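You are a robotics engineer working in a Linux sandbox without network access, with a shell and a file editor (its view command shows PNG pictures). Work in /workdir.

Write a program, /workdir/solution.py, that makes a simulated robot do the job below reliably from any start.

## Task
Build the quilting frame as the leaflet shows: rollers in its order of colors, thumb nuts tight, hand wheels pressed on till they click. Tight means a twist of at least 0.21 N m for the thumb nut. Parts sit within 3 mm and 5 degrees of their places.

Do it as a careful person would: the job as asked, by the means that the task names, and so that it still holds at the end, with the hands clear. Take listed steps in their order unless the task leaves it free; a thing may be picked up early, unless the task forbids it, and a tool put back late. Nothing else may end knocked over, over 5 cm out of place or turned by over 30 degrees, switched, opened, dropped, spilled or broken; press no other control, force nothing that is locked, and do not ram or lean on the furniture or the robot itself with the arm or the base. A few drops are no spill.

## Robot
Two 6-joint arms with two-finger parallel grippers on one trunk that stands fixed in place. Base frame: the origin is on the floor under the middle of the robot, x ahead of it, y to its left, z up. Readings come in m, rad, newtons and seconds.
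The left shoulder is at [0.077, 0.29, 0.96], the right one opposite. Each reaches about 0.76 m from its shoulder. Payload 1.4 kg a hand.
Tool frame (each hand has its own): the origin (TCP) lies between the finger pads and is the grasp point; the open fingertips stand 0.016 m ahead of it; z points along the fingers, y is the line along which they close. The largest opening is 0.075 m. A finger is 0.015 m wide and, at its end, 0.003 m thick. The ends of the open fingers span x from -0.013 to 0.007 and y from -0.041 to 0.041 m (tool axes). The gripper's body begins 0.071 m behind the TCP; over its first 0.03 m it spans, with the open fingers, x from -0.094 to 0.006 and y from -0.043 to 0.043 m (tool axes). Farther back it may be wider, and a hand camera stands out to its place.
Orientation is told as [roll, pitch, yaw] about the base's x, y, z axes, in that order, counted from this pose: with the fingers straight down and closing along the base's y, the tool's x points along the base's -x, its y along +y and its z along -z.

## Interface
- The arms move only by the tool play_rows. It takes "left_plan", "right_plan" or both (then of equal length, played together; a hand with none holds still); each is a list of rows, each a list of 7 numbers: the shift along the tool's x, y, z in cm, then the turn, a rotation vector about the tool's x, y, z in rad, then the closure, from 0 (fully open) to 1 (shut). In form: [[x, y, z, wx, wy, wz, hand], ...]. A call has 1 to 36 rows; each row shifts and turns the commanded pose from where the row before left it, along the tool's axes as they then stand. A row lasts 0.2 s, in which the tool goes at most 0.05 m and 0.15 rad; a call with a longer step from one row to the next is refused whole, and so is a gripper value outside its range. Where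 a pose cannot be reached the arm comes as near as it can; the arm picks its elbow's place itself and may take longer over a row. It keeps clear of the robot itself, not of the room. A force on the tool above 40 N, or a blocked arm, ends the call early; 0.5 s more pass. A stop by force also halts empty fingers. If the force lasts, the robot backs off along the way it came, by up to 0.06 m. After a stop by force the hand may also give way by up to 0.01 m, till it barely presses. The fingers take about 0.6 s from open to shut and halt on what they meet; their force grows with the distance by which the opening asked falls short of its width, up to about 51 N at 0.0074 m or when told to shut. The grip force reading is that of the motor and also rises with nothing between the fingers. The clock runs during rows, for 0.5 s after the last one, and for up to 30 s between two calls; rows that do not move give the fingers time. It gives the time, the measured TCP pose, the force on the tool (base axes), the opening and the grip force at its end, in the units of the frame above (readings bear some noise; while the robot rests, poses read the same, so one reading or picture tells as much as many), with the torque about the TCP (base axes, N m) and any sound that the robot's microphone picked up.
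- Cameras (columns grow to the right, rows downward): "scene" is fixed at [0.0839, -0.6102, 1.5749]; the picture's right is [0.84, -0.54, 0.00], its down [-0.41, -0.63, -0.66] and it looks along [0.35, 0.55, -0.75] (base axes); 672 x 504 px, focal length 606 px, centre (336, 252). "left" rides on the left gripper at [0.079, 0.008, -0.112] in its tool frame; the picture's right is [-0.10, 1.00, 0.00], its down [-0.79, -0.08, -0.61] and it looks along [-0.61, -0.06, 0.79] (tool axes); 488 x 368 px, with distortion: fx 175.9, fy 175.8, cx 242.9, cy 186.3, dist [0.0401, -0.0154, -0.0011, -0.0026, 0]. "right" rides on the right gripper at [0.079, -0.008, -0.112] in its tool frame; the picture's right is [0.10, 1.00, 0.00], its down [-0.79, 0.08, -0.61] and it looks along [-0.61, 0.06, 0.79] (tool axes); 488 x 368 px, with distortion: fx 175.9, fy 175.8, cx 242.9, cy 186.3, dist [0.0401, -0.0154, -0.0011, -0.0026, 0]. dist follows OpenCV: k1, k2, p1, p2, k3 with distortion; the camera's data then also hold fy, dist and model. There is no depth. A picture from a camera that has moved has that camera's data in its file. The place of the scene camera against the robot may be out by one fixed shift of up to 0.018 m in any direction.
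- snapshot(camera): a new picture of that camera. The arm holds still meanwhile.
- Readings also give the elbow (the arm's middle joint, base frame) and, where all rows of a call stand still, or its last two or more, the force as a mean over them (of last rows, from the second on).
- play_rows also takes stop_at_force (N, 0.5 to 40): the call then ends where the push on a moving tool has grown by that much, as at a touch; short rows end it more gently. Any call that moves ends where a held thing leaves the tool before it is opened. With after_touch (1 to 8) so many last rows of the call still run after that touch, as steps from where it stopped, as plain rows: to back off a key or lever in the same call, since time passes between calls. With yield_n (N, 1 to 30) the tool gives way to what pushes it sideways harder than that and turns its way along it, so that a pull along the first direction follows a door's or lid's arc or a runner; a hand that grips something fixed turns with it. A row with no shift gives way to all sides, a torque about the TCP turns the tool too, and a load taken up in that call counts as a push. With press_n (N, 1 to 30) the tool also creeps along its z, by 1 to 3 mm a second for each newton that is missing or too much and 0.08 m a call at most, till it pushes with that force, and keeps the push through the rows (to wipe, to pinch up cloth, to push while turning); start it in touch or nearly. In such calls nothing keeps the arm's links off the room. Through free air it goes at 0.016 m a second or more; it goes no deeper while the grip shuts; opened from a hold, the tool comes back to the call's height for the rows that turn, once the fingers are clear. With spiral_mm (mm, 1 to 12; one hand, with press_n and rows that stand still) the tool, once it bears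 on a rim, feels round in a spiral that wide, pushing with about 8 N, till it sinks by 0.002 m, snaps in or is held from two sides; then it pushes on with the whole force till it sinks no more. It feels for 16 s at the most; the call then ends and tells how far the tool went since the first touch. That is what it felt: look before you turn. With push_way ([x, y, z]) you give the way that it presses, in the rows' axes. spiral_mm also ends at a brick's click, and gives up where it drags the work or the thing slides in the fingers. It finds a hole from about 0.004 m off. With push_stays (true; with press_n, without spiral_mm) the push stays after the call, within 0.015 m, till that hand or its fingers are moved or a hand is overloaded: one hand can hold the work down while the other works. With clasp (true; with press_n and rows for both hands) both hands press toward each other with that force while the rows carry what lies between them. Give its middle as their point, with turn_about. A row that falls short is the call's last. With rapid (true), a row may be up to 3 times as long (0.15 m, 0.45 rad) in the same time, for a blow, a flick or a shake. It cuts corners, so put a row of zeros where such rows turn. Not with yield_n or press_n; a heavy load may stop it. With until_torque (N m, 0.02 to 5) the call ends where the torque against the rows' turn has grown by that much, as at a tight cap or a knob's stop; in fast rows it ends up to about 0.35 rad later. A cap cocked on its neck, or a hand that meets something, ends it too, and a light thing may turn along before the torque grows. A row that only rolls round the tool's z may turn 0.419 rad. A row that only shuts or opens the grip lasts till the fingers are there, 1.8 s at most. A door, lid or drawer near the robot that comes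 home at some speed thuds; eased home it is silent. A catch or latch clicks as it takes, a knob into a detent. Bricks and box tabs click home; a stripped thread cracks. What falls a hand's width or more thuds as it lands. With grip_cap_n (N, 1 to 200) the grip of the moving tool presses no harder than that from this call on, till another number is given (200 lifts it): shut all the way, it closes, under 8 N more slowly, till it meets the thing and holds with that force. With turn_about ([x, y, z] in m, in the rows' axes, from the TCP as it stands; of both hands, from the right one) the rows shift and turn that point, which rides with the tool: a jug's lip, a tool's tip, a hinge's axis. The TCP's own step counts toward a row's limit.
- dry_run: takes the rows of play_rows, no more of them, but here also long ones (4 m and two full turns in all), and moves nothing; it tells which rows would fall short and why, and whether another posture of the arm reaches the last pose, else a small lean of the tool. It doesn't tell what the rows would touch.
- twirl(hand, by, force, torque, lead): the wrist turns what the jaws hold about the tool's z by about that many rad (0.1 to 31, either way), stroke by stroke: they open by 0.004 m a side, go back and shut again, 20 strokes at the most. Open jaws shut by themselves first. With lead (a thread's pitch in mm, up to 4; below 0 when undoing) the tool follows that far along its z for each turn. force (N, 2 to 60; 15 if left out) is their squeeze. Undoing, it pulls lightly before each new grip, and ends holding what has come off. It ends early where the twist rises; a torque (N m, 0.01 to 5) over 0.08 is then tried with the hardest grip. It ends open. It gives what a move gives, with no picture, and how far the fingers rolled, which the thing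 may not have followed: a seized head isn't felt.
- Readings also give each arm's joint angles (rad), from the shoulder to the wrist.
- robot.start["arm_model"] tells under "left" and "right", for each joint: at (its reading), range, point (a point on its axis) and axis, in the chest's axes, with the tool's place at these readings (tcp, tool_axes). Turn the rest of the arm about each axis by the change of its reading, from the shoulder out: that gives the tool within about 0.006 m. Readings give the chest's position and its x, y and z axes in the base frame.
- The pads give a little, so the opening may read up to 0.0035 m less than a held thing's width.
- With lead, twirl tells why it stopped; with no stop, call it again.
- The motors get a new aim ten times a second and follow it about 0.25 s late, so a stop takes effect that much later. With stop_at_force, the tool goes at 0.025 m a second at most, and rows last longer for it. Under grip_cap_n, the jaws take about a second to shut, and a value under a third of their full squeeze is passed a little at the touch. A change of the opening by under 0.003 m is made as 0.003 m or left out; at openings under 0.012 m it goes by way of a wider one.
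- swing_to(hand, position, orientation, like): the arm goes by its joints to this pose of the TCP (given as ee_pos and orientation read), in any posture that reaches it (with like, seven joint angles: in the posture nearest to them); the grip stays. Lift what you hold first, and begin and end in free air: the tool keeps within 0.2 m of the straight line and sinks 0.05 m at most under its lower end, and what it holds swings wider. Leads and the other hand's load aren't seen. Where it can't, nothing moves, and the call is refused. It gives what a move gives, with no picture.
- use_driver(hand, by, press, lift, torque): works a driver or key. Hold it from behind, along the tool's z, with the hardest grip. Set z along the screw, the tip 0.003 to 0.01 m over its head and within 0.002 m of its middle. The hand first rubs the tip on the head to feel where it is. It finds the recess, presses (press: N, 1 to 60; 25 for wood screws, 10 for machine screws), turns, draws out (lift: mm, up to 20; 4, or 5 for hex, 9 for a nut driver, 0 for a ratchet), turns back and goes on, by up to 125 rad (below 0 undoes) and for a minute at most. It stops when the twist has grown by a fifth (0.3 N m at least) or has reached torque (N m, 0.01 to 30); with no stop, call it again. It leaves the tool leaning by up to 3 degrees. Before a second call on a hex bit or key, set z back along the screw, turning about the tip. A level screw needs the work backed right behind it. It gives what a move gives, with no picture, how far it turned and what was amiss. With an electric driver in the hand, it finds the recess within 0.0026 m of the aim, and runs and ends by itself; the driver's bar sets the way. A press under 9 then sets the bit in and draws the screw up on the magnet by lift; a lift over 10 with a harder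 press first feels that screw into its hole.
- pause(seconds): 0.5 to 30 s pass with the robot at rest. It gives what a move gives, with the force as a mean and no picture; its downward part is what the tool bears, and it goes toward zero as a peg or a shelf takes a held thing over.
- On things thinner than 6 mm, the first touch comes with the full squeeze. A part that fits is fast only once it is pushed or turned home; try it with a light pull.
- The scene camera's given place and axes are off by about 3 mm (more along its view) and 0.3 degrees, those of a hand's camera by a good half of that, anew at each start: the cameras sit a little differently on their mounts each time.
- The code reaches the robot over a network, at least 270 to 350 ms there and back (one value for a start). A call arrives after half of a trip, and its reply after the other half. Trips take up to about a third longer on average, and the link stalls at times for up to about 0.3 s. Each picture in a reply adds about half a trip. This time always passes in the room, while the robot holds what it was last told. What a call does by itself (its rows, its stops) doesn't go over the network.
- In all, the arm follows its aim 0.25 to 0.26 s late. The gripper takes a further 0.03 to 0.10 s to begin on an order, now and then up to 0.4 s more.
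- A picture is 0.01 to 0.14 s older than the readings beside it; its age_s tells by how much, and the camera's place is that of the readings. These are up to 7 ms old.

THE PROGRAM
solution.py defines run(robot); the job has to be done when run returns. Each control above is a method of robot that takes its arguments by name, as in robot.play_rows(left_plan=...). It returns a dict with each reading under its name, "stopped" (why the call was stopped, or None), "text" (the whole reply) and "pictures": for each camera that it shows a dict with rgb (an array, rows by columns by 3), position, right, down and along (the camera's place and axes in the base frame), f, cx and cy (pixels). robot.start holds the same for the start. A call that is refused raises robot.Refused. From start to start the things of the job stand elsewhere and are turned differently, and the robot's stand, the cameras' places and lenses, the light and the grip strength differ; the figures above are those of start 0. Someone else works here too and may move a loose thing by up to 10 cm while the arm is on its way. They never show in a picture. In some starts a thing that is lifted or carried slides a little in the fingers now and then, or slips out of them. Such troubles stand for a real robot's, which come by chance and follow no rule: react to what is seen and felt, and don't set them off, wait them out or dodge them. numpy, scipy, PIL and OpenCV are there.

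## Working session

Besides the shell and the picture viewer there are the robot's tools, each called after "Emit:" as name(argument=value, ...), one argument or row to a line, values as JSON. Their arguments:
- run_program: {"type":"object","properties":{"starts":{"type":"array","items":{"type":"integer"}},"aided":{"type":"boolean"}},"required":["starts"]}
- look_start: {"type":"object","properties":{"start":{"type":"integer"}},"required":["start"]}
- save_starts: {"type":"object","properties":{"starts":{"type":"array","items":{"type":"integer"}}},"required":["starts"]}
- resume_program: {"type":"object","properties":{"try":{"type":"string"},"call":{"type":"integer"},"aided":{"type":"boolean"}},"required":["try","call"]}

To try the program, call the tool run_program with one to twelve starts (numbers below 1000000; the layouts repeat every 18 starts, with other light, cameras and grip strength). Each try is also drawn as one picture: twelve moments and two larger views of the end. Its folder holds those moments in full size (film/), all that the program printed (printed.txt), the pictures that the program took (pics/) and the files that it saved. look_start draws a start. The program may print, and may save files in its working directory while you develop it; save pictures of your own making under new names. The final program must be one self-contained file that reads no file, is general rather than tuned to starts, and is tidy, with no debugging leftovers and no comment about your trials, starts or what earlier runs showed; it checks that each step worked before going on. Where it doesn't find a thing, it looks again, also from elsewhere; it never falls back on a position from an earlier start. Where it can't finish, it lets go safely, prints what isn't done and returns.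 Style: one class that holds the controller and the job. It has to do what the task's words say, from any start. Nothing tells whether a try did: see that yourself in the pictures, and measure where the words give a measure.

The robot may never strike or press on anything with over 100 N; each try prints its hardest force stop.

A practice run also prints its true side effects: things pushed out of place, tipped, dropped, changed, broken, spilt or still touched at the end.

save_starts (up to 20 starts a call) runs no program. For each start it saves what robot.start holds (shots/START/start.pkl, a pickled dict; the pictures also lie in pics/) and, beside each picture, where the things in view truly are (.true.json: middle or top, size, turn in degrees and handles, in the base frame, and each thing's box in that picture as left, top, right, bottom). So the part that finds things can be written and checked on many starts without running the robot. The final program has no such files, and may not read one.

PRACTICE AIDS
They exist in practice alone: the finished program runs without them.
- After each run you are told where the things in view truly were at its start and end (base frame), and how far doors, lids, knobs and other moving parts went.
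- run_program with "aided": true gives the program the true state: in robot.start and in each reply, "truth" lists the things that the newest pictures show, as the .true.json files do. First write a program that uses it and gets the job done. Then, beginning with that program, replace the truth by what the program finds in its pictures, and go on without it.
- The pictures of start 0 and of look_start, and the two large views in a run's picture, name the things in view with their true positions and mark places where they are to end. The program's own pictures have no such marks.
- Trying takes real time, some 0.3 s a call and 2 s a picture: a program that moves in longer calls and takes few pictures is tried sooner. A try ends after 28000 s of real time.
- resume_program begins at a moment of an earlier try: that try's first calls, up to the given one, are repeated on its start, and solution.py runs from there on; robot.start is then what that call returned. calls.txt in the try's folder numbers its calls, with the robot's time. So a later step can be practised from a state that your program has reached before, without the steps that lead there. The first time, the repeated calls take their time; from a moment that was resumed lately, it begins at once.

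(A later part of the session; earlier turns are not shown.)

```bash
cd /workdir && cat src/c_vision.py src/e_belief.py
```

```text
# ---------------------------------------------------------------- pictures

def tone(rgb):
    """Log brightness and two log color ratios; differences of it do not depend on exposure or cast."""
    r, g, b = np.moveaxis(np.log(np.asarray(rgb, np.float32) + 6), -1, 0)
    return np.stack([(r + g + b) * 0.133, (r - g) * 1.2, (r + g) / 2 - b], -1)


TONES, SCATTER = np.array([paint or np.full((2, 3), np.nan) for paint in PAINTS.values()], np.float32).swapaxes(0, 1)


def make_view(picture):
    axes = Rotation.from_matrix(np.c_[picture["right"], picture["down"], picture["along"]]).as_matrix()
    rgb = np.asarray(picture["rgb"], np.float32)
    return Bag(T=frame(axes, picture["position"]), rgb=rgb, tone=tone(cv2.GaussianBlur(rgb, (0, 0), 0.7)),
               focal=np.array([picture["f"], picture.get("fy", picture["f"])]), size=np.array(rgb.shape[1::-1]),
               middle=np.array([picture["cx"], picture["cy"]]) - 0.5, dist=picture.get("dist", np.zeros(5)))


def distort(view, m):
    x, y = m[..., 0], m[..., 1]
    k1, k2, p1, p2, k3 = view.dist
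    r = x * x + y * y
    gain = 1 + r * (k1 + r * (k2 + r * k3))
    return np.stack([x * gain + 2 * p1 * x * y + p2 * (r + 2 * x * x),
                     y * gain + 2 * p2 * x * y + p1 * (r + 2 * y * y)], -1)


def project(view, P):
    """The pixels of points; far outside the picture for points that the lens does not take in."""
    Q = apply(inv(view.T), P)
    m = Q[..., :2] / np.maximum(Q[..., 2:], 1e-6)
    outside = norm(m)[..., None] > 1.85
    return np.where(outside, -1e3, distort(view, np.where(outside, 0, m)) * view.focal + view.middle)


def rays(view, pixels):
    seen = (pixels - view.middle) / view.focal
    m = seen
    for _ in range(4):
        m = m + seen - distort(view, m)
    return unit(np.concatenate([m, np.ones_like(m[..., :1])], -1)) @ view.T[:3, :3].T


def in_picture(view, pixels, border=4):
    return np.all((pixels > border) & (pixels < view.size - 1 - border), -1)


def cast(eye, ways, bodies):
    """For each ray the depth, body, paint and normal of the first solid it meets; bodies are (pose, solids)."""
    depth, normal = np.full(len(ways), 9.0), np.zeros((len(ways), 3))
    body, paint = np.full(len(ways), -1), np.full(len(ways), PAINT["unknown"])
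    for i, (T, solids) in enumerate(bodies):
        origin, local = (eye - T[:3, 3]) @ T[:3, :3], ways @ T[:3, :3]
        for solid in solids:
            centre = solid.centre - origin
            along = local @ centre
            near = np.flatnonzero((centre @ centre - along ** 2 < solid.radius ** 2) & (along - solid.radius < depth))
            if not len(near):
                continue
            slope = local[near] @ solid.planes[:, :3].T + 1e-12
            cross = -(solid.planes[:, :3] @ origin + solid.planes[:, 3]) / slope
            entries = np.where(slope < 0, cross, -9)
            face, entry = entries.argmax(1), entries.max(1)
            hit = (entry < np.where(slope > 0, cross, 9).min(1)) & (entry > 0) & (entry < depth[near])
            near = near[hit]
            depth[near], body[near], paint[near] = entry[hit], i, solid.paint
            normal[near] = solid.planes[face[hit], :3] @ T[:3, :3].T
    return depth, body, paint, normal


def outline(solid, eye):
    """Samples of a solid's edges and of its silhouette as seen from the eye."""
    if solid.lathe is None:
        return solid.lines
    T, profile = solid.lathe
    z, r, _, dz, dr, _, length = np.tile(profile, (2, 1)).T
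    e = apply(inv(T), eye)
    cosine = (r - dr / dz * (z - e[2])) / max(np.hypot(e[0], e[1]), 1e-9)
    a = np.arctan2(e[1], e[0]) + np.repeat([1, -1], len(profile)) * np.arccos(np.clip(cosine, -1, 1))
    place = np.c_[r * np.cos(a), r * np.sin(a), z]
    way = unit(np.cross(np.c_[np.cos(a), np.sin(a), -dr / dz], place - e))
    return np.vstack([solid.lines, np.c_[apply(T, place), way @ T[:3, :3].T, length][np.abs(cosine) < 1]])


def sample_outline(view, T, solids, most):
    """A body's outline, thinned out evenly in the picture: point, normal in the picture and weight."""
    lines = np.vstack([outline(solid, apply(inv(T), view.T[:3, 3])) for solid in solids])
    P = apply(T, lines[:, :3])
    pixels = project(view, P)
    way = (project(view, P + 1e-4 * lines[:, 3:6] @ T[:3, :3].T) - pixels) / 1e-4
    length = np.minimum(norm(way) * lines[:, 6], 6) * in_picture(view, pixels)
    pitch = max(2, length.sum() / most)
    keep = np.diff(np.floor(np.r_[0, length.cumsum()] / pitch)) > 0
    return np.c_[lines[:, :3], P, unit(way)[:, ::-1] * (1, -1), np.full(len(P), min(pitch / 3, 1.5))][keep]


def visible_edges(view, bodies, count, most=500):
    """The edge samples that the picture should show of the first bodies, with the change of tone across each."""
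    samples = [sample_outline(view, T, solids, most) for T, solids in bodies[:count]]
    owner = np.repeat(np.arange(count), [len(rows) for rows in samples])
    local, P, across, weight = np.split(np.vstack(samples), [3, 6, 8], axis=1)
    probes = project(view, P) + np.array([-2.2, -0.5, 0.5, 2.2])[:, None, None] * across
    depth, body, paint, normal = (a.reshape(4, len(P), *a.shape[1:])
                                  for a in cast(view.T[:3, 3], rays(view, probes).reshape(-1, 3), bodies))

    def alike(a, b):
        smooth = (np.sum(normal[a] * normal[b], 1) > 0.5) | np.isin(paint[a], (PAINT["steel"], PAINT["unknown"]))
        return (paint[a] == paint[b]) & smooth

    far = norm(P - view.T[:3, 3])
    play = MM + 3 * far / view.focal[0]
    own = ((body[1:3] == owner) & (np.abs(depth[1:3] - far) < play)).any(0) & (depth[1:3].min(0) > far - play)
    change = TONES[paint[2]] - TONES[paint[1]]
    change[:, 0] += 0.22 * (normal[2, :, 2].clip(0) - normal[1, :, 2].clip(0))
    weight = weight[:, 0] * np.where(alike(0, 1) & alike(2, 3), 1, 0.3) * np.where(paint[1] == paint[2], 0.4, 1)
    edges = Bag(owner=owner, local=local, across=across, change=np.nan_to_num(change), weight=weight)
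    return subset(edges, own & ~alike(1, 2) & ~(paint == PAINT["robot"]).any(0))


def subset(edges, keep):
    return Bag(**{key: value[keep] for key, value in vars(edges).items()})


def profiles(image, edges, offsets):
    """The picture along each edge's normal."""
    grid = (edges.pixels[:, None] + offsets[:, None] * edges.across[:, None]).astype(np.float32)
    side = (edges.across[:, None, ::-1] * (0.7, -0.7)).astype(np.float32)
    return sum(cv2.remap(image, grid + k * side, None, cv2.INTER_CUBIC, borderMode=cv2.BORDER_REPLICATE)
               for k in (-1, 1)) / 2


def likeness(view, edges, offsets):
    """From 0 to 1: how well the picture shows each edge's change of tone at these evenly spaced offsets."""
    n = int(round(1 / (offsets[1] - offsets[0])))
    wide = profiles(view.tone, edges, offsets[0] - 1 + np.arange(len(offsets) + 2 * n) / n)
    step = wide[:, 2 * n:] - wide[:, :-2 * n]
    size, expected = norm(step), norm(edges.change)[:, None]
    along = np.einsum("ijk,ik->ij", step, unit(edges.change)).clip(0)
    strength = np.where(expected > 0.08, along ** 3 / (size ** 2 + 1e-9), 0.7 * size)
    return strength ** 2 / (strength ** 2 + (0.3 * expected).clip(0.07, 0.25) ** 2)


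def locate(view, edges, reach):
    """The offset in pixels of the nearest fitting edge from each sample, and how much to trust it."""
    offsets = np.arange(-reach - 0.5, reach + 0.51, 0.25)
    wide = profiles(view.rgb, edges, offsets[0] - 0.75 + np.arange(len(offsets) + 6) / 4)
    slope, like = norm(wide[:, 6:] - wide[:, :-6]), likeness(view, edges, offsets)
    peak = (slope[:, 1:-1] >= slope[:, :-2]) & (slope[:, 1:-1] > slope[:, 2:])
    merit = peak * (like * np.sqrt(slope) * np.exp(-(offsets / reach) ** 2))[:, 1:-1]
    i, j = np.arange(len(slope)), merit.argmax(1) + 1
    a, b, c = slope[i, j - 1], slope[i, j], slope[i, j + 1]
    offset = offsets[j] + 0.25 * np.clip(0.5 * (a - c) / np.minimum(a - 2 * b + c, -1e-6), -1, 1)
    return offset, (merit.max(1) > 0) * like[i, j] * b * b / (b * b + 100)


def place_edges(view, edges, poses):
    """Sets the samples' pixels for these poses of their bodies, and how a twist of its body moves each."""
    P = apply(poses[edges.owner], edges.local[:, None])[:, 0]
    edges.pixels = project(view, P)
    moved = project(view, P + 1e-5 * np.eye(3)[:, None]) - edges.pixels
    push = np.sum(moved * edges.across, -1).T.clip(-0.2, 0.2) / 1e-5
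    edges.lever = np.c_[push, np.cross(P, push)]


def search(view, edges, effect, rng, rounds=7, count=500):
    """The mix of modes, in standard deviations, that best lays the edges on the picture (cross-entropy search)."""
    reach = min(60, np.ceil(3 * np.sqrt(np.mean(np.sum(effect ** 2, 1))) + 2))
    offsets = np.arange(-reach, reach + 0.1, 0.5)
    like = likeness(view, edges, offsets).astype(np.float32)
    like[:, [0, -1]] = 0
    modes = effect.shape[1]
    mean, best, width = np.zeros(modes), np.zeros(modes), np.eye(modes)
    starts = np.arange(len(effect)) * len(offsets)
    for _ in range(rounds):
        blur = max(0.6, 0.6 * np.sqrt(np.average(np.sum((effect @ width) ** 2, 1), weights=edges.weight)))
        soft = cv2.GaussianBlur(like, (2 * int(3 * blur) + 1, 1), blur).ravel()
        tries = np.vstack([best, mean + rng.standard_normal((count, modes)) @ width.T])
        cells = (2 * (tries @ effect.T + reach) + 0.5).clip(0, len(offsets) - 1).astype(int)
        merit = soft[starts + cells] @ edges.weight
        top = tries[np.argsort(0.003 * merit.max() * np.sum(tries ** 2, 1) - merit)[:count // 14]]
        best, mean = top[0], top.mean(0)
        width = np.linalg.cholesky(1.2 * np.atleast_2d(np.cov(top.T)) + 0.03 * width @ width.T)
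    return mean


def plane_pixels(view, T, xs, ys):
    """The pixels of a grid in the xy plane of T."""
    grid = np.stack([*np.meshgrid(xs, ys, indexing="ij"), np.zeros((len(xs), len(ys)))], -1)
    return project(view, apply(T, grid)).astype(np.float32)


def paint_shares(view):
    """For each paint, how much each pixel looks like it; the bluest wide patch before the robot is the table."""
    pixels = plane_pixels(view, shift(0, 0, TABLE), np.arange(0.1, 0.9, 0.008), np.arange(-0.8, 0.8, 0.008))
    columns, rows = pixels[in_picture(view, pixels)].astype(int).T
    tones = view.tone[rows, columns][view.cover[rows, columns] <= TABLE + MM]
    warmth, levels = tones[:, 1] + tones[:, 2], np.arange(-0.45, 0.25, 0.01)
    counts = (np.abs(warmth - levels[:, None]) < 0.03).sum(1)
    if counts.max() < 20:
        return np.zeros((len(PAINTS),) + view.cover.shape, np.uint8)
    level = levels[np.argmax(counts > 0.3 * counts.max())] + 0.03
    relative = view.tone - np.median(tones[np.abs(warmth - level) < 0.06], 0)
    fits = np.nan_to_num([(1 + np.sum(((relative - mean) / sigma) ** 2, -1) / 6) ** -4
                          for mean, sigma in zip(TONES, SCATTER)])
    fits[[PAINT["zinc"], PAINT["white"]]] = fits[PAINT["zinc"]] + fits[PAINT["white"]]
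    return np.uint8(255 * fits / (fits.sum(0) - fits[PAINT["zinc"]] + 0.02))


def plan_view(views, paint, planes, xs, ys):
    """A map of how much the paint shows in all of the planes at once, and how well each cell is seen."""
    total, weights = np.zeros((2, len(xs), len(ys)), np.float32)
    for view in views:
        share, weight = 1, 1 / norm(view.T[:3, 3] - apply(planes[0], (xs.mean(), ys.mean(), 0))) * view.focal[0] / 500
        for T in planes:
            pixels = plane_pixels(view, T, xs, ys)
            cover = cv2.remap(view.cover, pixels, None, cv2.INTER_NEAREST, borderValue=9)
            weight = weight * (cover <= T[2, 3] + MM / 4 + T[2, 0] * xs[:, None] + T[2, 1] * ys)
            share = np.minimum(share, cv2.remap(view.shares[paint], pixels, None, cv2.INTER_LINEAR) / np.float32(255))
        total, weights = total + weight * share, weights + weight
    return (total / (weights + 1e-6)).astype(np.float32), weights


def stencil(corners, cell):
    """A kernel that gives the mean inside the corners' outline less the mean of a band around it."""
    half = int(np.abs(corners[:, :2]).max() / cell) + 6
    inside = np.zeros((2 * half + 1,) * 2, np.uint8)
    polygon = cv2.convexHull(np.rint((corners[:, 1::-1] / cell + half) * 16).astype(np.int32))
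    cv2.fillConvexPoly(inside, polygon, 1, shift=4)
    band = cv2.dilate(inside, cv2.getStructuringElement(cv2.MORPH_ELLIPSE, (9, 9))) - inside
    return (inside / inside.sum() - 0.7 * band / band.sum()).astype(np.float32)


# ---------------------------------------------------------------- the builder

SLACK = spread(0.7, 0.15)
RESTING = np.array([1, 1, 0.02, 0.02, 0.02, 1])


class Trouble(Exception):
    """A step did not work out."""


class NoWay(Trouble):
    """There is no free path to a pose."""


class Builder:
    def __init__(self, robot):
        self.robot = robot
        self.reply = robot.start
        self.rng = np.random.default_rng(0)
        self.cov = np.zeros((0, 0))
        self.nodes, self.things = [], []
        self.table = self.base = self.home = None
        self.stages, self.heard, self.halt = [], "", ""
        self.scene = self.add_node(make_view(robot.start["pictures"]["scene"]).T, None, spread(11, 0.3))
        self.arms = {name: self.add_arm(name) for name in ARMS}
        self.untaught = self.remember()

    # ------------------------------------------------------------ what is believed to be where

    def add_node(self, T, parent, sigma, **more):
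        """A pose that the filter estimates, given in the frame of its parent."""
        n = len(self.cov)
        self.cov = np.pad(self.cov, (0, 6))
        self.cov[n:, n:] = np.diag(sigma ** 2)
        self.nodes.append(Bag(T=T, parent=parent, at=slice(n, n + 6), arm=None))
        vars(self.nodes[-1]).update(more)
        return self.nodes[-1]

    def add_arm(self, name):
        """The chain from an arm's foot to its camera; the joints' node holds their offsets in place of a pose."""
        arm = Bag(name=name, foot=shift(*self.reply["chest position"]) @ SHOULDER[name], play=np.zeros(6), held=None)
        reading = self.reading(arm)
        arm.angles = arm.seen_at = posture(arm.foot, reading)
        arm.command, arm.bias, arm.trips, arm.opening, arm.closure = reading, np.zeros(6), 0, STROKE, 0.0
        arm.way_out = arm.grasp = None
        arm.mount = inv(reading) @ make_view(self.reply["pictures"][name]).T
        arm.root = self.add_node(arm.foot, None, spread((9, 5, 5), 0.8))
        arm.joints = self.add_node(np.zeros(6), arm.root, np.array([0.7, 1, 0.7, 2.6, 1.5, 1.2]) * DEG, arm=arm)
        arm.tool = self.add_node(np.eye(4), arm.joints, SLACK)
        arm.lens = self.add_node(arm.mount, arm.tool, spread((1.6, 1.3, 2), 0.2))
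        return arm

    def add_thing(self, kind, T, sigma):
        self.things.append(self.add_node(T, None, sigma, kind=kind, lost=True, seat=None))
        return self.things[-1]

    def all_of(self, *kinds):
        return [thing for thing in self.things if thing.kind in kinds]

    def present(self):
        """The things whose places are known."""
        return [thing for thing in self.things if not (thing.lost or thing.parent is self.base and self.base.lost)]

    def reading(self, arm):
        R = Rotation.from_euler("xyz", self.reply[arm.name + "_orientation"]).as_matrix()
        return frame(R, self.reply[arm.name + "_ee_pos"]) @ DOWN

    def bend(self, arm, angles):
        """What the joints truly stand at, less what they read."""
        return arm.joints.T + arm.play + droop(arm.foot, angles)

    def chain(self, node):
        """A node's pose in the world, and the twist that each entry of the filter's state gives it."""
        if node is None:
            return np.eye(4), np.zeros((6, len(self.cov)))
        above, effect = self.chain(node.parent)
        if node.arm:
            *joints, T = links(above, node.arm.angles + self.bend(node.arm, node.arm.angles))
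            axes = np.array([F[:3, k] for F, k in zip(joints, JOINT_AXES)])
            effect[:, node.at] = np.c_[np.cross([F[:3, 3] for F in joints], axes), axes].T
        else:
            T, R = above @ node.T, above[:3, :3]
            effect[:, node.at] = np.block([[R, np.cross(T[:3, 3], R.T).T], [0 * R, R]])
        return T, effect

    def pose(self, node):
        if node is None:
            return np.eye(4)
        if node.arm:
            return links(self.pose(node.parent), node.arm.angles + self.bend(node.arm, node.arm.angles))[-1]
        return self.pose(node.parent) @ node.T

    def loosen(self, node, sigma, axes=np.eye(3)):
        """Adds doubt to a pose, along axes that are given in its parent's frame."""
        root = np.kron(np.eye(2), axes) * sigma
        self.cov[node.at, node.at] += root @ root.T

    def attach(self, node, parent, sigma, T=None):
        """Hands a thing to a new parent, where it is or at the world pose T, and forgets how well that was known."""
        node.T = inv(self.pose(parent)) @ (self.pose(node) if T is None else T)
        node.parent = parent
        self.cov[node.at] = self.cov[:, node.at] = 0
        self.loosen(node, sigma)

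    def correct(self, before, change):
        for node, T in zip(self.nodes, before):
            node.T = T + change[node.at] if node.arm else nudge(T, change[node.at])

    def remember(self):
        return [node.T for node in self.nodes], self.cov.copy()

    def restore(self, poses, cov):
        self.correct(poses, np.zeros(len(cov)))
        self.cov = cov

    def forget_slack(self, arm):
        """The arm's local error fades as it moves away from where the last picture measured it."""
        kept = np.exp(-norm(arm.angles - arm.seen_at) / 0.5)
        arm.tool.T = nudge(np.eye(4), kept * gap(arm.tool.T, np.eye(4)))
        self.cov[arm.tool.at] *= kept
        self.cov[:, arm.tool.at] *= kept
        self.loosen(arm.tool, SLACK * np.sqrt(1.3 - kept ** 2))
        arm.seen_at = arm.angles

    def robot_bodies(self, camera):
        bodies = []
        for arm in self.arms.values():
            T = self.pose(arm.tool)
            bodies += [(T, PALM)] + [(T @ shift(0, side * arm.opening / 2, 0), FINGERS[side]) for side in FINGERS]
            if camera is not arm.lens:
                joints = links(arm.root.T, arm.angles + arm.joints.T)
                bodies += [(T, LENS)] + [(joints[i], solids) for i, solids in LIMBS.items()]
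        return bodies

    def edges_in(self, view, camera, things):
        view.T = self.pose(camera)
        others = [thing for thing in self.things if not thing.lost and not any(thing is t for t in things)]
        bodies = [(self.pose(thing), SHAPES[thing.kind]) for thing in things + others]
        return visible_edges(view, bodies + self.robot_bodies(camera) + [(self.table.T, self.table.backdrop)], len(things))

    def linearize(self, view, camera, things, edges):
        """Places the edges; returns the twist against the camera that the state gives each thing."""
        view.T, moved = self.chain(camera)
        poses, effects = zip(*map(self.chain, things))
        place_edges(view, edges, np.array(poses))
        return np.vstack([effect - moved for effect in effects])

    def fit(self, view, camera, things, least):
        """Lays the things' outlines on the picture and, if they match well enough, takes the result in."""
        before, change = [node.T for node in self.nodes], np.zeros(len(self.cov))
        edges = self.edges_in(view, camera, things)
        for thing in things:
            thing.shown = thing.match = thing.ends = 0
        for scale in (1, 0.3, 0, 0, 0):
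            if edges.weight.sum() < 4:
                self.correct(before, 0 * change)
                return False
            effect = self.linearize(view, camera, things, edges)
            lever = np.zeros((len(edges.owner), len(things), 6))
            lever[np.arange(len(lever)), edges.owner] = edges.lever
            lever = lever.reshape(len(lever), -1)
            link = self.cov @ effect.T
            prior = effect @ link
            if scale:
                sizes, modes = np.linalg.eig(prior @ (lever.T * edges.weight) @ lever / edges.weight.sum())
                order = [i for i in np.argsort(-sizes.real)[:7] if sizes[i].real * scale ** 2 > 0.25]
                if not order or sizes[order[0]].real * scale ** 2 < 0.8:
                    continue
                pull = (lever.T * edges.weight) @ lever @ modes[:, order].real
                moves = scale * link @ pull / np.sqrt(np.sum(pull * (prior @ pull), 0))
                change = change + moves @ search(view, edges, lever @ effect @ moves, self.rng)
                self.correct(before, change)
                edges = self.edges_in(view, camera, things)
                continue
            offset, trust = locate(view, edges, 2)
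            aim, rest = offset + lever @ effect @ change, offset
            for width in (1, 0.5, 0.4):
                weight = edges.weight * trust / (1 + (rest / width) ** 2) ** 2 / 0.6 ** 2
                info = (lever.T * weight) @ lever
                gain = link @ np.linalg.inv(np.eye(len(info)) + info @ prior)
                change = gain @ (lever.T * weight) @ aim
                rest = aim - lever @ effect @ change
            self.correct(before, change)
        good = edges.weight * np.minimum(2 * trust, 1) / (1 + (rest / 0.8) ** 4)
        for i, thing in enumerate(things):
            thing.shown = edges.weight[edges.owner == i].sum()
            thing.match = good[edges.owner == i].sum() / max(thing.shown, 1e-9)
            ends = (edges.owner == i) & (np.abs(edges.local[:, 0]) > 0.107)
            thing.ends = np.sum(good[ends] - 0.5 * edges.weight[ends])
        getattr(view, 'edges', []).append((edges, rest))  # DEV
        if good.sum() < least * edges.weight.sum():
            self.correct(before, 0 * change)
            return False
        self.cov = self.cov - gain @ info @ link.T
        self.cov = (self.cov + self.cov.T) / 2
        return True

    def doubt(self, thing):
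        """How far off, roughly, the ends of a thing may be against its parent."""
        return np.sqrt(np.diag(self.cov)[thing.at] @ np.repeat([1, SIZES[thing.kind] ** 2], 3))

    def absorb(self, view, camera, least=0.35):
        """Fits the well-known things together, which settles the camera, and then each doubtful one."""
        view.edges = []  # DEV
        things = sorted(self.present(), key=lambda thing: -SIZES[thing.kind])
        sure = [thing for thing in things if self.doubt(thing) < 3 * MM]
        for thing in sure:
            self.loosen(thing, spread(0.06, 0.02) * RESTING)
        doubtful = [thing for thing in things if not any(thing is t for t in sure)]
        view.settled = bool(sure) and self.fit(view, camera, sure, least)
        for thing in doubtful:
            view.settled |= self.fit(view, camera, [thing], 0.45)
        view.T = self.pose(camera)
```

```bash
cd /workdir && cat src/f_motion.py src/g_finding.py
```

```text
    # ------------------------------------------------------------ moving the arms

    def set_angles(self, arm, reading):
        angles = posture(arm.foot, reading)
        arm.play = np.clip(arm.play - (angles - arm.angles), -BACKLASH, BACKLASH)
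        arm.angles = angles

    def note(self, reply):
        """Takes in the readings of a reply; after a stop or a pose out of reach, the command is near the reading."""
        self.reply, self.heard = reply, self.heard + str(reply.get("heard", ""))
        self.halt = reply["stopped"] or next((key for key in reply if "hand out of reach" in key), "")
        for arm in self.arms.values():
            reading = self.reading(arm)
            self.set_angles(arm, reading)
            arm.opening = reply[arm.name + "_opening"]
            if self.halt:
                arm.command, arm.trips = reading, 0

    def angles_for(self, arm, T, straightest=-np.pi):
        """What the joints must read for the tool to truly stand at these poses."""
        true = posture(arm.root.T, T @ inv(arm.tool.T), straightest)
        return true - self.bend(arm, true)

    def play(self, courses, pace=0.04, still=0, **options):
        """Runs arms together through equally many postures; a course is (arm, postures) or has closures too."""
        ways = [[arm.command, *links(arm.foot, np.asarray(postures))[-1]] for arm, postures, *_ in courses]
        limits = (pace, (0.42 if options.get("rapid") else 0.14) * min(1, pace / 0.02))
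        sizes = [[norm(gap(B, A).reshape(2, 3)) / limits for A, B in zip(way, way[1:])] for way in ways]
        counts = np.ceil(np.max(sizes, (0, 2))).clip(1).astype(int)
        plans = {}
        for (arm, postures, *closures), way in zip(courses, ways):
            closures = closures[0] if closures else [arm.closure] * len(postures)
            poses = np.concatenate([[way[0]]] + [between(A, B, n) for A, B, n in zip(way, way[1:], counts)])
            steps = inv(poses[:-1]) @ poses[1:]
            turns = Rotation.from_matrix(steps[:, :3, :3]).as_rotvec()
            rows = np.c_[100 * steps[:, :3, 3], turns, np.repeat(closures, counts)].tolist()
            arm.command, arm.closure = way[-1], float(closures[-1])
            plans[arm.name + "_plan"] = rows + [[0.0] * 6 + [arm.closure]] * still
        for first in range(0, counts.sum() + still, 36):
            self.note(self.robot.play_rows(**{key: rows[first:first + 36] for key, rows in plans.items()}, **options))
            if self.halt:
                return False
        return True

    def steer(self, arm, T, pace=0.002, **options):
        """One slow step to the pose, commanded ahead by what the joints' friction holds back.

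        The sticky wrist joints are left alone where they are nearly right; the others make up for them.
        """
        start, point = arm.angles, self.reading(arm)[:3, 3]
        need = self.angles_for(arm, T) - start
        moves = np.array([levers(arm.foot, start, point, way) for way in np.eye(3)])
        idle = need[3:] * (np.abs(need[3:]) < 0.006)
        need += np.r_[np.linalg.solve(moves[:, :3], moves[:, 3:] @ idle), -idle]
        share = np.clip(np.abs(need) / 0.004, 0, 1)
        lead = np.clip(posture(arm.foot, arm.command) - start - arm.bias, -FRICTION, FRICTION)
        lead += share * (np.sign(need) * FRICTION - lead)
        done = self.play([(arm, [start + need + lead + arm.bias])], pace=pace, still=2, **options)
        arm.bias = np.clip(arm.bias + 0.1 * done * share * (start + need - arm.angles), -0.02, 0.02)
        return done

    def straight(self, moves, pace):
        """The courses that take each arm's tool along a straight line to its pose."""
        count = int(max(norm(gap(T, self.pose(arm.tool))[:3]) for arm, T in moves) / pace) + 1
        ways = [(arm, self.angles_for(arm, between(self.pose(arm.tool), T, count), -1.03)) for arm, T in moves]
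        return [(arm, (way + arm.bias).clip(*limits(arm))) for arm, way in ways]

    def glide(self, arm, T, pace=0.02):
        self.run_free(self.straight([(arm, T)], pace), 1.2 * pace)

    def strain(self, arm, point, force, torque=0):
        """How far the joints must be commanded ahead for the hand to exert a force at a point, and a torque."""
        return levers(arm.root.T, arm.angles + self.bend(arm, arm.angles), point, force, torque) / STIFFNESS

    def relax(self, arms):
        """Takes the strain off the arms: they are told to be where they are."""
        self.play([(arm, [arm.angles]) for arm in arms], pace=0.012, still=1)

    def set_jaws(self, openings, **options):
        """Opens or shuts each hand to its width and waits for the fingers."""
        self.play([(arm, [posture(arm.foot, arm.command)], [np.clip(1 - width / STROKE, 0, 1)])
                   for arm, width in openings], still=2, **options)

    def obstacles(self, without=(), arms=()):
        skipped = [*without, *(arm.held for arm in self.arms.values())]
        bodies = [(self.pose(t), SHAPES[t.kind]) for t in self.present() if not any(t is s for s in skipped)]
        bodies += [(self.table.T, self.table.fence), (np.eye(4), TRUNK)]
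        for arm in arms:
            joints = links(arm.root.T, arm.angles + arm.joints.T)
            bodies += [(joints[-1], PALM + LENS)] + [(joints[i], solids) for i, solids in LIMBS.items()]
        return bodies

    def other(self, arm):
        return self.arms[ARMS[arm.name == ARMS[0]]]

    def load(self, arm):
        """The surface of what the arm holds, in the tool's frame."""
        if arm.held is None:
            return np.zeros((0, 4))
        points = apply(arm.lens.T @ arm.held.T, SKINS[arm.held.kind])
        return np.c_[points, np.full(len(points), 0.008)]

    def route(self, arm, T, opening):
        """Postures from here to the pose: the plain swing of the joints, lifted and drawn in as far as needed."""
        start, end = arm.angles + self.bend(arm, arm.angles), posture(arm.root.T, T @ inv(arm.tool.T))
        plain = links(arm.root.T, np.linspace(start, end, 12))[-1]
        length = norm(np.diff(plain[:, :3, 3], axis=0)).sum() + 0.2 * np.abs(end - start).max()
        count = int(length / 0.03) + 2
        plain = links(arm.root.T, np.linspace(start, end, count))[-1]
        inward = unit((arm.root.T[:3, 3] - plain[:, :3, 3]) * (1, 1, 0))
        ease = np.sin(np.linspace(0, np.pi, count))[:, None] ** 0.7
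        bodies, load, best = self.obstacles(arms=[self.other(arm)]), self.load(arm), (-9, None)
        low, high = limits(arm) + arm.joints.T + [[0.02], [-0.02]]
        for level, drawn in ((0, 0), (0.15, 0), (0.19, 0), (0.19, 0.05), (0.23, 0.05), (0.23, 0.12), (0.28, 0.16)):
            middle = plain.copy()
            middle[:, 2, 3] = np.maximum(middle[:, 2, 3], TABLE + level)
            middle[:, :3, 3] += drawn * ease * inward
            rise, sink = (int(abs(middle[i, 2, 3] - plain[i, 2, 3]) / 0.03) + 1 for i in (0, -1))
            way = np.concatenate([[plain[0]], between(plain[0], middle[0], rise), middle[1:],
                                  between(middle[-1], plain[-1], sink)])
            way = posture(arm.root.T, way, min(start[2], end[2], -0.85)).clip(low, high)
            way = way[np.r_[True, norm(np.diff(way, axis=0)) > 1e-4]]
            fine = (np.repeat(way, 2, 0)[1:] + np.repeat(way, 2, 0)[:-1]) / 2
            free = room(arm.root.T, fine, opening, bodies, load, extra=0.008)
            gone = np.r_[0, norm(np.diff(links(arm.root.T, fine)[-1][:, :3, 3], axis=0)).cumsum()] / 0.2
            wanted = np.minimum(np.minimum(free[0] + gone, free[-1] + gone[-1] - gone) - 0.05, 1)
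            merit = min(1, 1 + np.min((free - wanted) / wanted.clip(0.3)))
            best = max(best, (merit - 0.3 * level - 0.3 * drawn, way), key=lambda option: option[0])
            if merit == 1:
                break
        if best[0] < 0.3:
            raise NoWay(f"the {arm.name} arm finds no free way")
        return best[1] - self.bend(arm, best[1])

    def run_free(self, courses, pace):
        """Runs courses through free air; where the arms then come to rest tells what they are commanded to."""
        rests = []
        for arm, postures, *_ in courses:
            rests.append(arm.angles)
            for angles in postures:
                rests[-1] = np.clip(rests[-1], angles - FRICTION, angles + FRICTION)
        if not self.play(courses, pace, still=3):
            raise Trouble(f"an arm did not get through: {self.halt}")
        for (arm, *_), rest in zip(courses, rests):
            arm.trips, arm.bias = arm.trips + 1, np.zeros(6)
            drift = gap(self.reading(arm), links(arm.foot, rest)[-1])
            arm.command = nudge(arm.command, drift * (1 if norm(drift[:3]) > 0.008 else max(1 / arm.trips, 0.2)))

    def travel(self, arm, T, opening=None):
        """Goes through free space to the pose, the fingers meanwhile taking the opening."""
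        closure = arm.closure if opening is None else np.clip(1 - opening / STROKE, 0, 1)
        way = self.route(arm, T, max(arm.opening, opening or 0))
        arm.way_out = None
        self.run_free([(arm, way, [arm.closure] * (len(way) // 2) + [closure] * (len(way) - len(way) // 2))], 0.045)

    def withdraw(self, arms):
        """Draws the hands straight back out of the work, the way they came."""
        moves = [(arm, shift(*arm.way_out) @ self.pose(arm.tool)) for arm in arms if arm.way_out is not None]
        for _ in range(2):
            if any(norm(gap(T, self.pose(arm.tool))[:3]) > 0.009 for arm, T in moves):
                self.run_free(self.straight(moves, 0.015), 0.018)
        for arm in arms:
            arm.way_out = None

    def parking(self, arm):
        """The pose in which a hand is out of the way, in front of its shoulder."""
        return pointing((*arm.foot[:2, 3] + 0.22 * self.table.T[:2, X], TABLE + 0.24), heading(self.table.T), 15 * DEG)

    def park(self, arm):
        if norm(gap(self.parking(arm), self.pose(arm.tool))[:3]) > 0.03:
            self.travel(arm, self.parking(arm))

    def snap(self, arm=None):
        """A picture from an arm's camera or the fixed one, with the robot's state when it was taken."""
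        name = arm.name if arm else "scene"
        view = make_view(self.robot.snapshot(camera=name)["pictures"][name])
        if arm:
            self.set_angles(arm, view.T @ inv(arm.mount))
        view.arm, view.camera = arm, arm.lens if arm else self.scene
        view.state = [(a.angles, a.play, a.opening) for a in self.arms.values()]
        view.T, view.shares = self.pose(view.camera), None
        return view

    @contextmanager
    def as_in(self, view):
        """For a while, the arms count as standing where they stood when the picture was taken."""
        def swap(states):
            before = [(arm.angles, arm.play, arm.opening) for arm in self.arms.values()]
            for arm, state in zip(self.arms.values(), states):
                arm.angles, arm.play, arm.opening = state
            return before

        now = swap(view.state)
        try:
            yield
        finally:
            swap(now)

    def study(self, view, least=0.35):
        with self.as_in(view):
            if view.arm:
                self.forget_slack(view.arm)
            self.absorb(view, view.camera, least)
        return view

    def look(self, arm=None):
        return self.study(self.snap(arm))

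    # ------------------------------------------------------------ finding things

    def prepare(self, view):
        """Notes for each pixel the height of the nearest known body, and which paint it shows."""
        with self.as_in(view):
            view.T = self.pose(view.camera)
            known = [(self.pose(t), SHAPES[t.kind]) for t in self.present()]
            bodies = known + self.robot_bodies(view.camera)
        grid = np.stack(np.meshgrid(*(np.arange(1.5, n, 4) for n in view.size)), -1)
        ways = rays(view, grid.reshape(-1, 2))
        depth, body, _, _ = cast(view.T[:3, 3], ways, bodies)
        height = np.where(body >= len(known), 9, np.where(body < 0, 0, view.T[2, 3] + depth * ways[:, 2]))
        height = height.reshape(grid.shape[:2]).astype(np.float32)
        view.cover = cv2.dilate(cv2.resize(height, view.size.tolist(), interpolation=cv2.INTER_NEAREST), np.ones((3, 3)))
        if view.shares is None:
            view.shares = paint_shares(view)

    def find_table(self, views):
        """The table's frame lies on its top, square to the edge that faces the robot, and over the robot's middle."""
        xs, ys = np.arange(-0.1, 1, 0.004), np.arange(-1, 1, 0.004)
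        for view in views:
            self.prepare(view)
        share, seen = plan_view(views, PAINT["table"], [shift(0, 0, TABLE)], xs, ys)
        slope = np.stack(np.gradient(cv2.GaussianBlur(share, (0, 0), 1)), -1)
        rows, columns = np.nonzero(cv2.erode(np.uint8(seen > 0), np.ones((7, 7))) & (norm(slope) > 0.05))
        edges, nears = [], np.arange(0.15, 0.55, 0.002)
        for angle in np.arange(-75, 75, 0.25) * DEG:
            way = turn(Z, angle)[:2, X]
            votes = np.histogram(way @ (xs[rows], ys[columns]), nears, weights=slope[rows, columns] @ way)[0]
            votes = np.convolve(votes, (1, 2, 3, 3, 3, 2, 1), "same")
            edges.append((votes.max(), angle, nears[votes.argmax()] + MM))
        votes, angle, near = max(edges)
        self.say("TABLE", round(votes), angle / DEG, near)  # DEV
        if votes < 30:
            raise Trouble("the table is not in view")
        beyond = box((near + 0.32, 1), (-0.4, 0.3), (0, 0.3), "unknown")
        self.table = Bag(T=turn(Z, angle) @ shift(0, 0, TABLE), near=near,
                         backdrop=[box((near, near + 0.5), both(1), (-0.03, 0), "table")],
                         fence=[box((-0.4, near), (0.44, 1), (-0.5, 0.32), "unknown"), beyond])

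    def view_of(self, point, yaw=None, distance=0.3):
        """A picture of a place from above, by the free hand that gets there best; without a yaw, from any side."""
        yaw = self.rng.uniform(-1, 1) if yaw is None else yaw
        offers = []
        for arm in self.arms.values():
            swing = np.arctan2(*(point - arm.foot[:3, 3])[1::-1])
            options = list(itertools.product(np.arange(-60, 61, 15) * DEG, np.arange(0, 50, 10) * DEG))
            poses = np.array([pointing(point, swing + a, tilt) @ shift(0.28 * distance - 0.079, 0, 0.112 - 0.96 * distance)
                              for a, tilt in options])
            angles = posture(arm.root.T, poses)
            free = room(arm.root.T, angles, STROKE, self.obstacles(), self.load(arm), extra=0.02)
            merit = np.minimum(np.minimum(comfort(arm, angles - arm.joints.T), free), 1) - 0.2 * (arm.held is not None)
            offers += [(m - 0.3 * tilt - 0.2 * abs(a - yaw) - 0.3 * norm(point - arm.foot[:3, 3]), arm, T)
                       for m, (a, tilt), T in zip(merit, options, poses) if m > 0.5]
        for _, arm, T in sorted(offers, key=lambda offer: -offer[0])[:12:3]:
            self.park(self.other(arm))
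            with suppress(NoWay):
                self.travel(arm, T, None if arm.held else STROKE)
                return self.snap(arm)
        return self.snap()

    def sweep(self, yaws):
        """Pictures all along the table."""
        views = [self.view_of(apply(self.table.T, (self.table.near + 0.19, y, 0)), yaw)
                 for y, yaw in zip(np.linspace(-0.38, 0.42, len(yaws)), yaws)]
        return views + [self.snap()]

    def propose(self, kind, rest, views, count, area):
        """The likeliest poses of a thing that rests this way, by where its paints show in the plan view."""
        cell = 0.002 if SIZES[kind] < 0.05 else 0.003
        xs, ys = np.arange(self.table.near - 0.04, self.table.near + 0.5, cell), np.arange(-0.56, 0.66, cell)
        marks = []
        for solid in MARKS[kind]:
            corners = apply(rest, solid.corners)
            low, high = corners[:, 2].min(), corners[:, 2].max()
            planes = [self.table.T @ shift(0, 0, low + part * (high - low)) for part in (0.3, 0.8)]
            share, seen = plan_view(views, solid.paint, planes, xs, ys)
            marks.append((corners, np.where(seen > 0, share, 0.15).astype(np.float32)))
        round_ = SIZES[kind] < 0.05 and abs(rest[2, 2]) > 0.9
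        span = (-9, 10) if kind == "leaflet" else (0, 1 if round_ else 360 if len(marks) > 1 or abs(rest[2, 2]) < 0.9 else 180)
        yaws = np.arange(*span, 3 if SIZES[kind] > 0.05 else 20) * DEG
        best, best_yaw = np.full((2, len(xs), len(ys)), -1.0)
        for yaw in yaws:
            merit = np.mean([cv2.filter2D(share, -1, stencil(apply(turn(Z, yaw), corners), cell))
                             for corners, share in marks], 0)
            best_yaw[merit > best], best = yaw, np.maximum(best, merit)
        grid, poses = np.stack(np.meshgrid(xs, ys, indexing="ij"), -1), []
        if area:
            within = inv(area[0]) @ self.table.T
            best[np.any(np.abs(grid @ within[:2, :2].T + within[:2, 3]) > area[1], -1)] = -1
        while len(poses) < count and best.max() > (0.35 * poses[0][0] if poses else 0.05):
            at = np.unravel_index(best.argmax(), best.shape)
            poses.append((best[at], self.table.T @ shift(*grid[at], 0) @ turn(Z, best_yaw[at]) @ rest))
            along, across = np.moveaxis((grid - grid[at]) @ turn(Z, best_yaw[at])[:2, :2], -1, 0)
            best[(np.abs(along) < 0.012 + 0.7 * SIZES[kind]) & (np.abs(across) < 0.02)] = -1
        return poses

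    def richest(self, views, things):
        """The pictures, those first that show most of the things."""
        def shown(view):
            with self.as_in(view):
                return self.edges_in(view, view.camera, things).weight.sum()
        return sorted(views, key=shown, reverse=True)

    def try_place(self, thing, T, views, free=RESTING):
        """Fits the thing near a pose in the pictures that show it best; gives the match, and changes nothing."""
        before = self.remember()
        self.attach(thing, None, ROUGH[thing.kind] * free, T)
        trial = Bag(good=0, shown=0, ends=0)
        for view in self.richest(views, [thing])[:3]:
            with self.as_in(view):
                self.fit(view, view.camera, [thing], 0.35)
            trial.good += thing.match * thing.shown
            trial.shown += thing.shown
            trial.ends += thing.ends
        trial.T, trial.match = thing.T, trial.good / (trial.shown + 8)
        self.restore(*before)
        return trial

    def could_rest(self, kind, T, without=()):
        """Whether something bears a thing at this pose, and it sticks in nothing."""
        points, bodies = apply(T, SKINS[kind]), self.obstacles(without)[:-2] + [(self.table.T, self.table.backdrop)]
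        core = 0.6 * points + 0.4 * points.mean(0)
        borne = not self.stages or clearance(points, bodies).min() < 0.0055
        return borne and np.mean(clearance(core, bodies) < -0.0025) < 0.1

    def find(self, things, views, rests, hints=(), free=RESTING):
        """Looks for lost things of one kind in the pictures; a roller lies the way round that its ends fit better."""
        kind = things[0].kind
        for view in views:
            self.prepare(view)
        offers, taken = [], [self.pose(thing) for thing in self.all_of(kind) if not thing.lost]
        proposals = [pair for rest, area in rests for pair in self.propose(kind, rest, views, len(things) + 1, area)]
        for merit, T in sorted(proposals, key=lambda pair: -pair[0])[:10] + [(0.2, T) for T in hints]:
            twins = [T, T @ turn(Z, np.pi)] if kind in COLORS else [T]
            trials = sorted((self.try_place(things[0], twin, views, free) for twin in twins), key=lambda trial: -trial.ends)
            trials[0].merit = trials[0].match + 0.5 * merit
            offers.append(trials[0])
        offers.sort(key=lambda offer: -offer.merit)
        self.offers = offers  # DEV
        for offer in offers:
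            lost = [thing for thing in things if thing.lost]
            apart = all(norm(apply(inv(T), offer.T[:3, 3]) / (SIZES[kind], 0.015, 1)) > 1 for T in taken)
            likely = offer.match > 0.38 and offer.merit > 0.58
            if lost and apart and likely and (kind not in PARTS or self.could_rest(kind, offer.T)):
                self.attach(lost[0], None, 0.4 * ROUGH[kind] * free, offer.T)
                lost[0].lost, lost[0].origin = False, offer.T
                taken.append(offer.T)

    def find_cradle(self, cradle, views):
        """The cradle lies under the rollers."""
        rollers = [thing for thing in self.things if thing.kind in COLORS and not thing.lost]
        trials = [self.try_place(cradle, roller.T @ shift(0, y, -CRADLE_AXIS), views)
                  for roller in rollers[:1] for y in SLOTS]
        best = max(trials, key=lambda trial: trial.match, default=None)
        if best and best.match > 0.35:
            self.attach(cradle, None, spread(1.5, 1) * RESTING, best.T)
            cradle.lost = False

    def calibrate(self, views):
        """Learns the errors of arms and cameras afresh from the things found so far."""
        poses, cov = self.untaught
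        self.restore(poses, np.pad(cov, (0, len(self.cov) - len(cov))))
        for k in (X, Y):
            together = [node.at.start + k for node in [self.scene] + [arm.root for arm in self.arms.values()]]
            self.cov[np.ix_(together, together)] += 0.008 ** 2
        found = [thing for thing in self.things if not thing.lost]
        for thing in found:
            self.loosen(thing, spread(1.5, 0.5) * RESTING)
        for view in self.richest(views, found):
            self.study(view, least=0.55)
```

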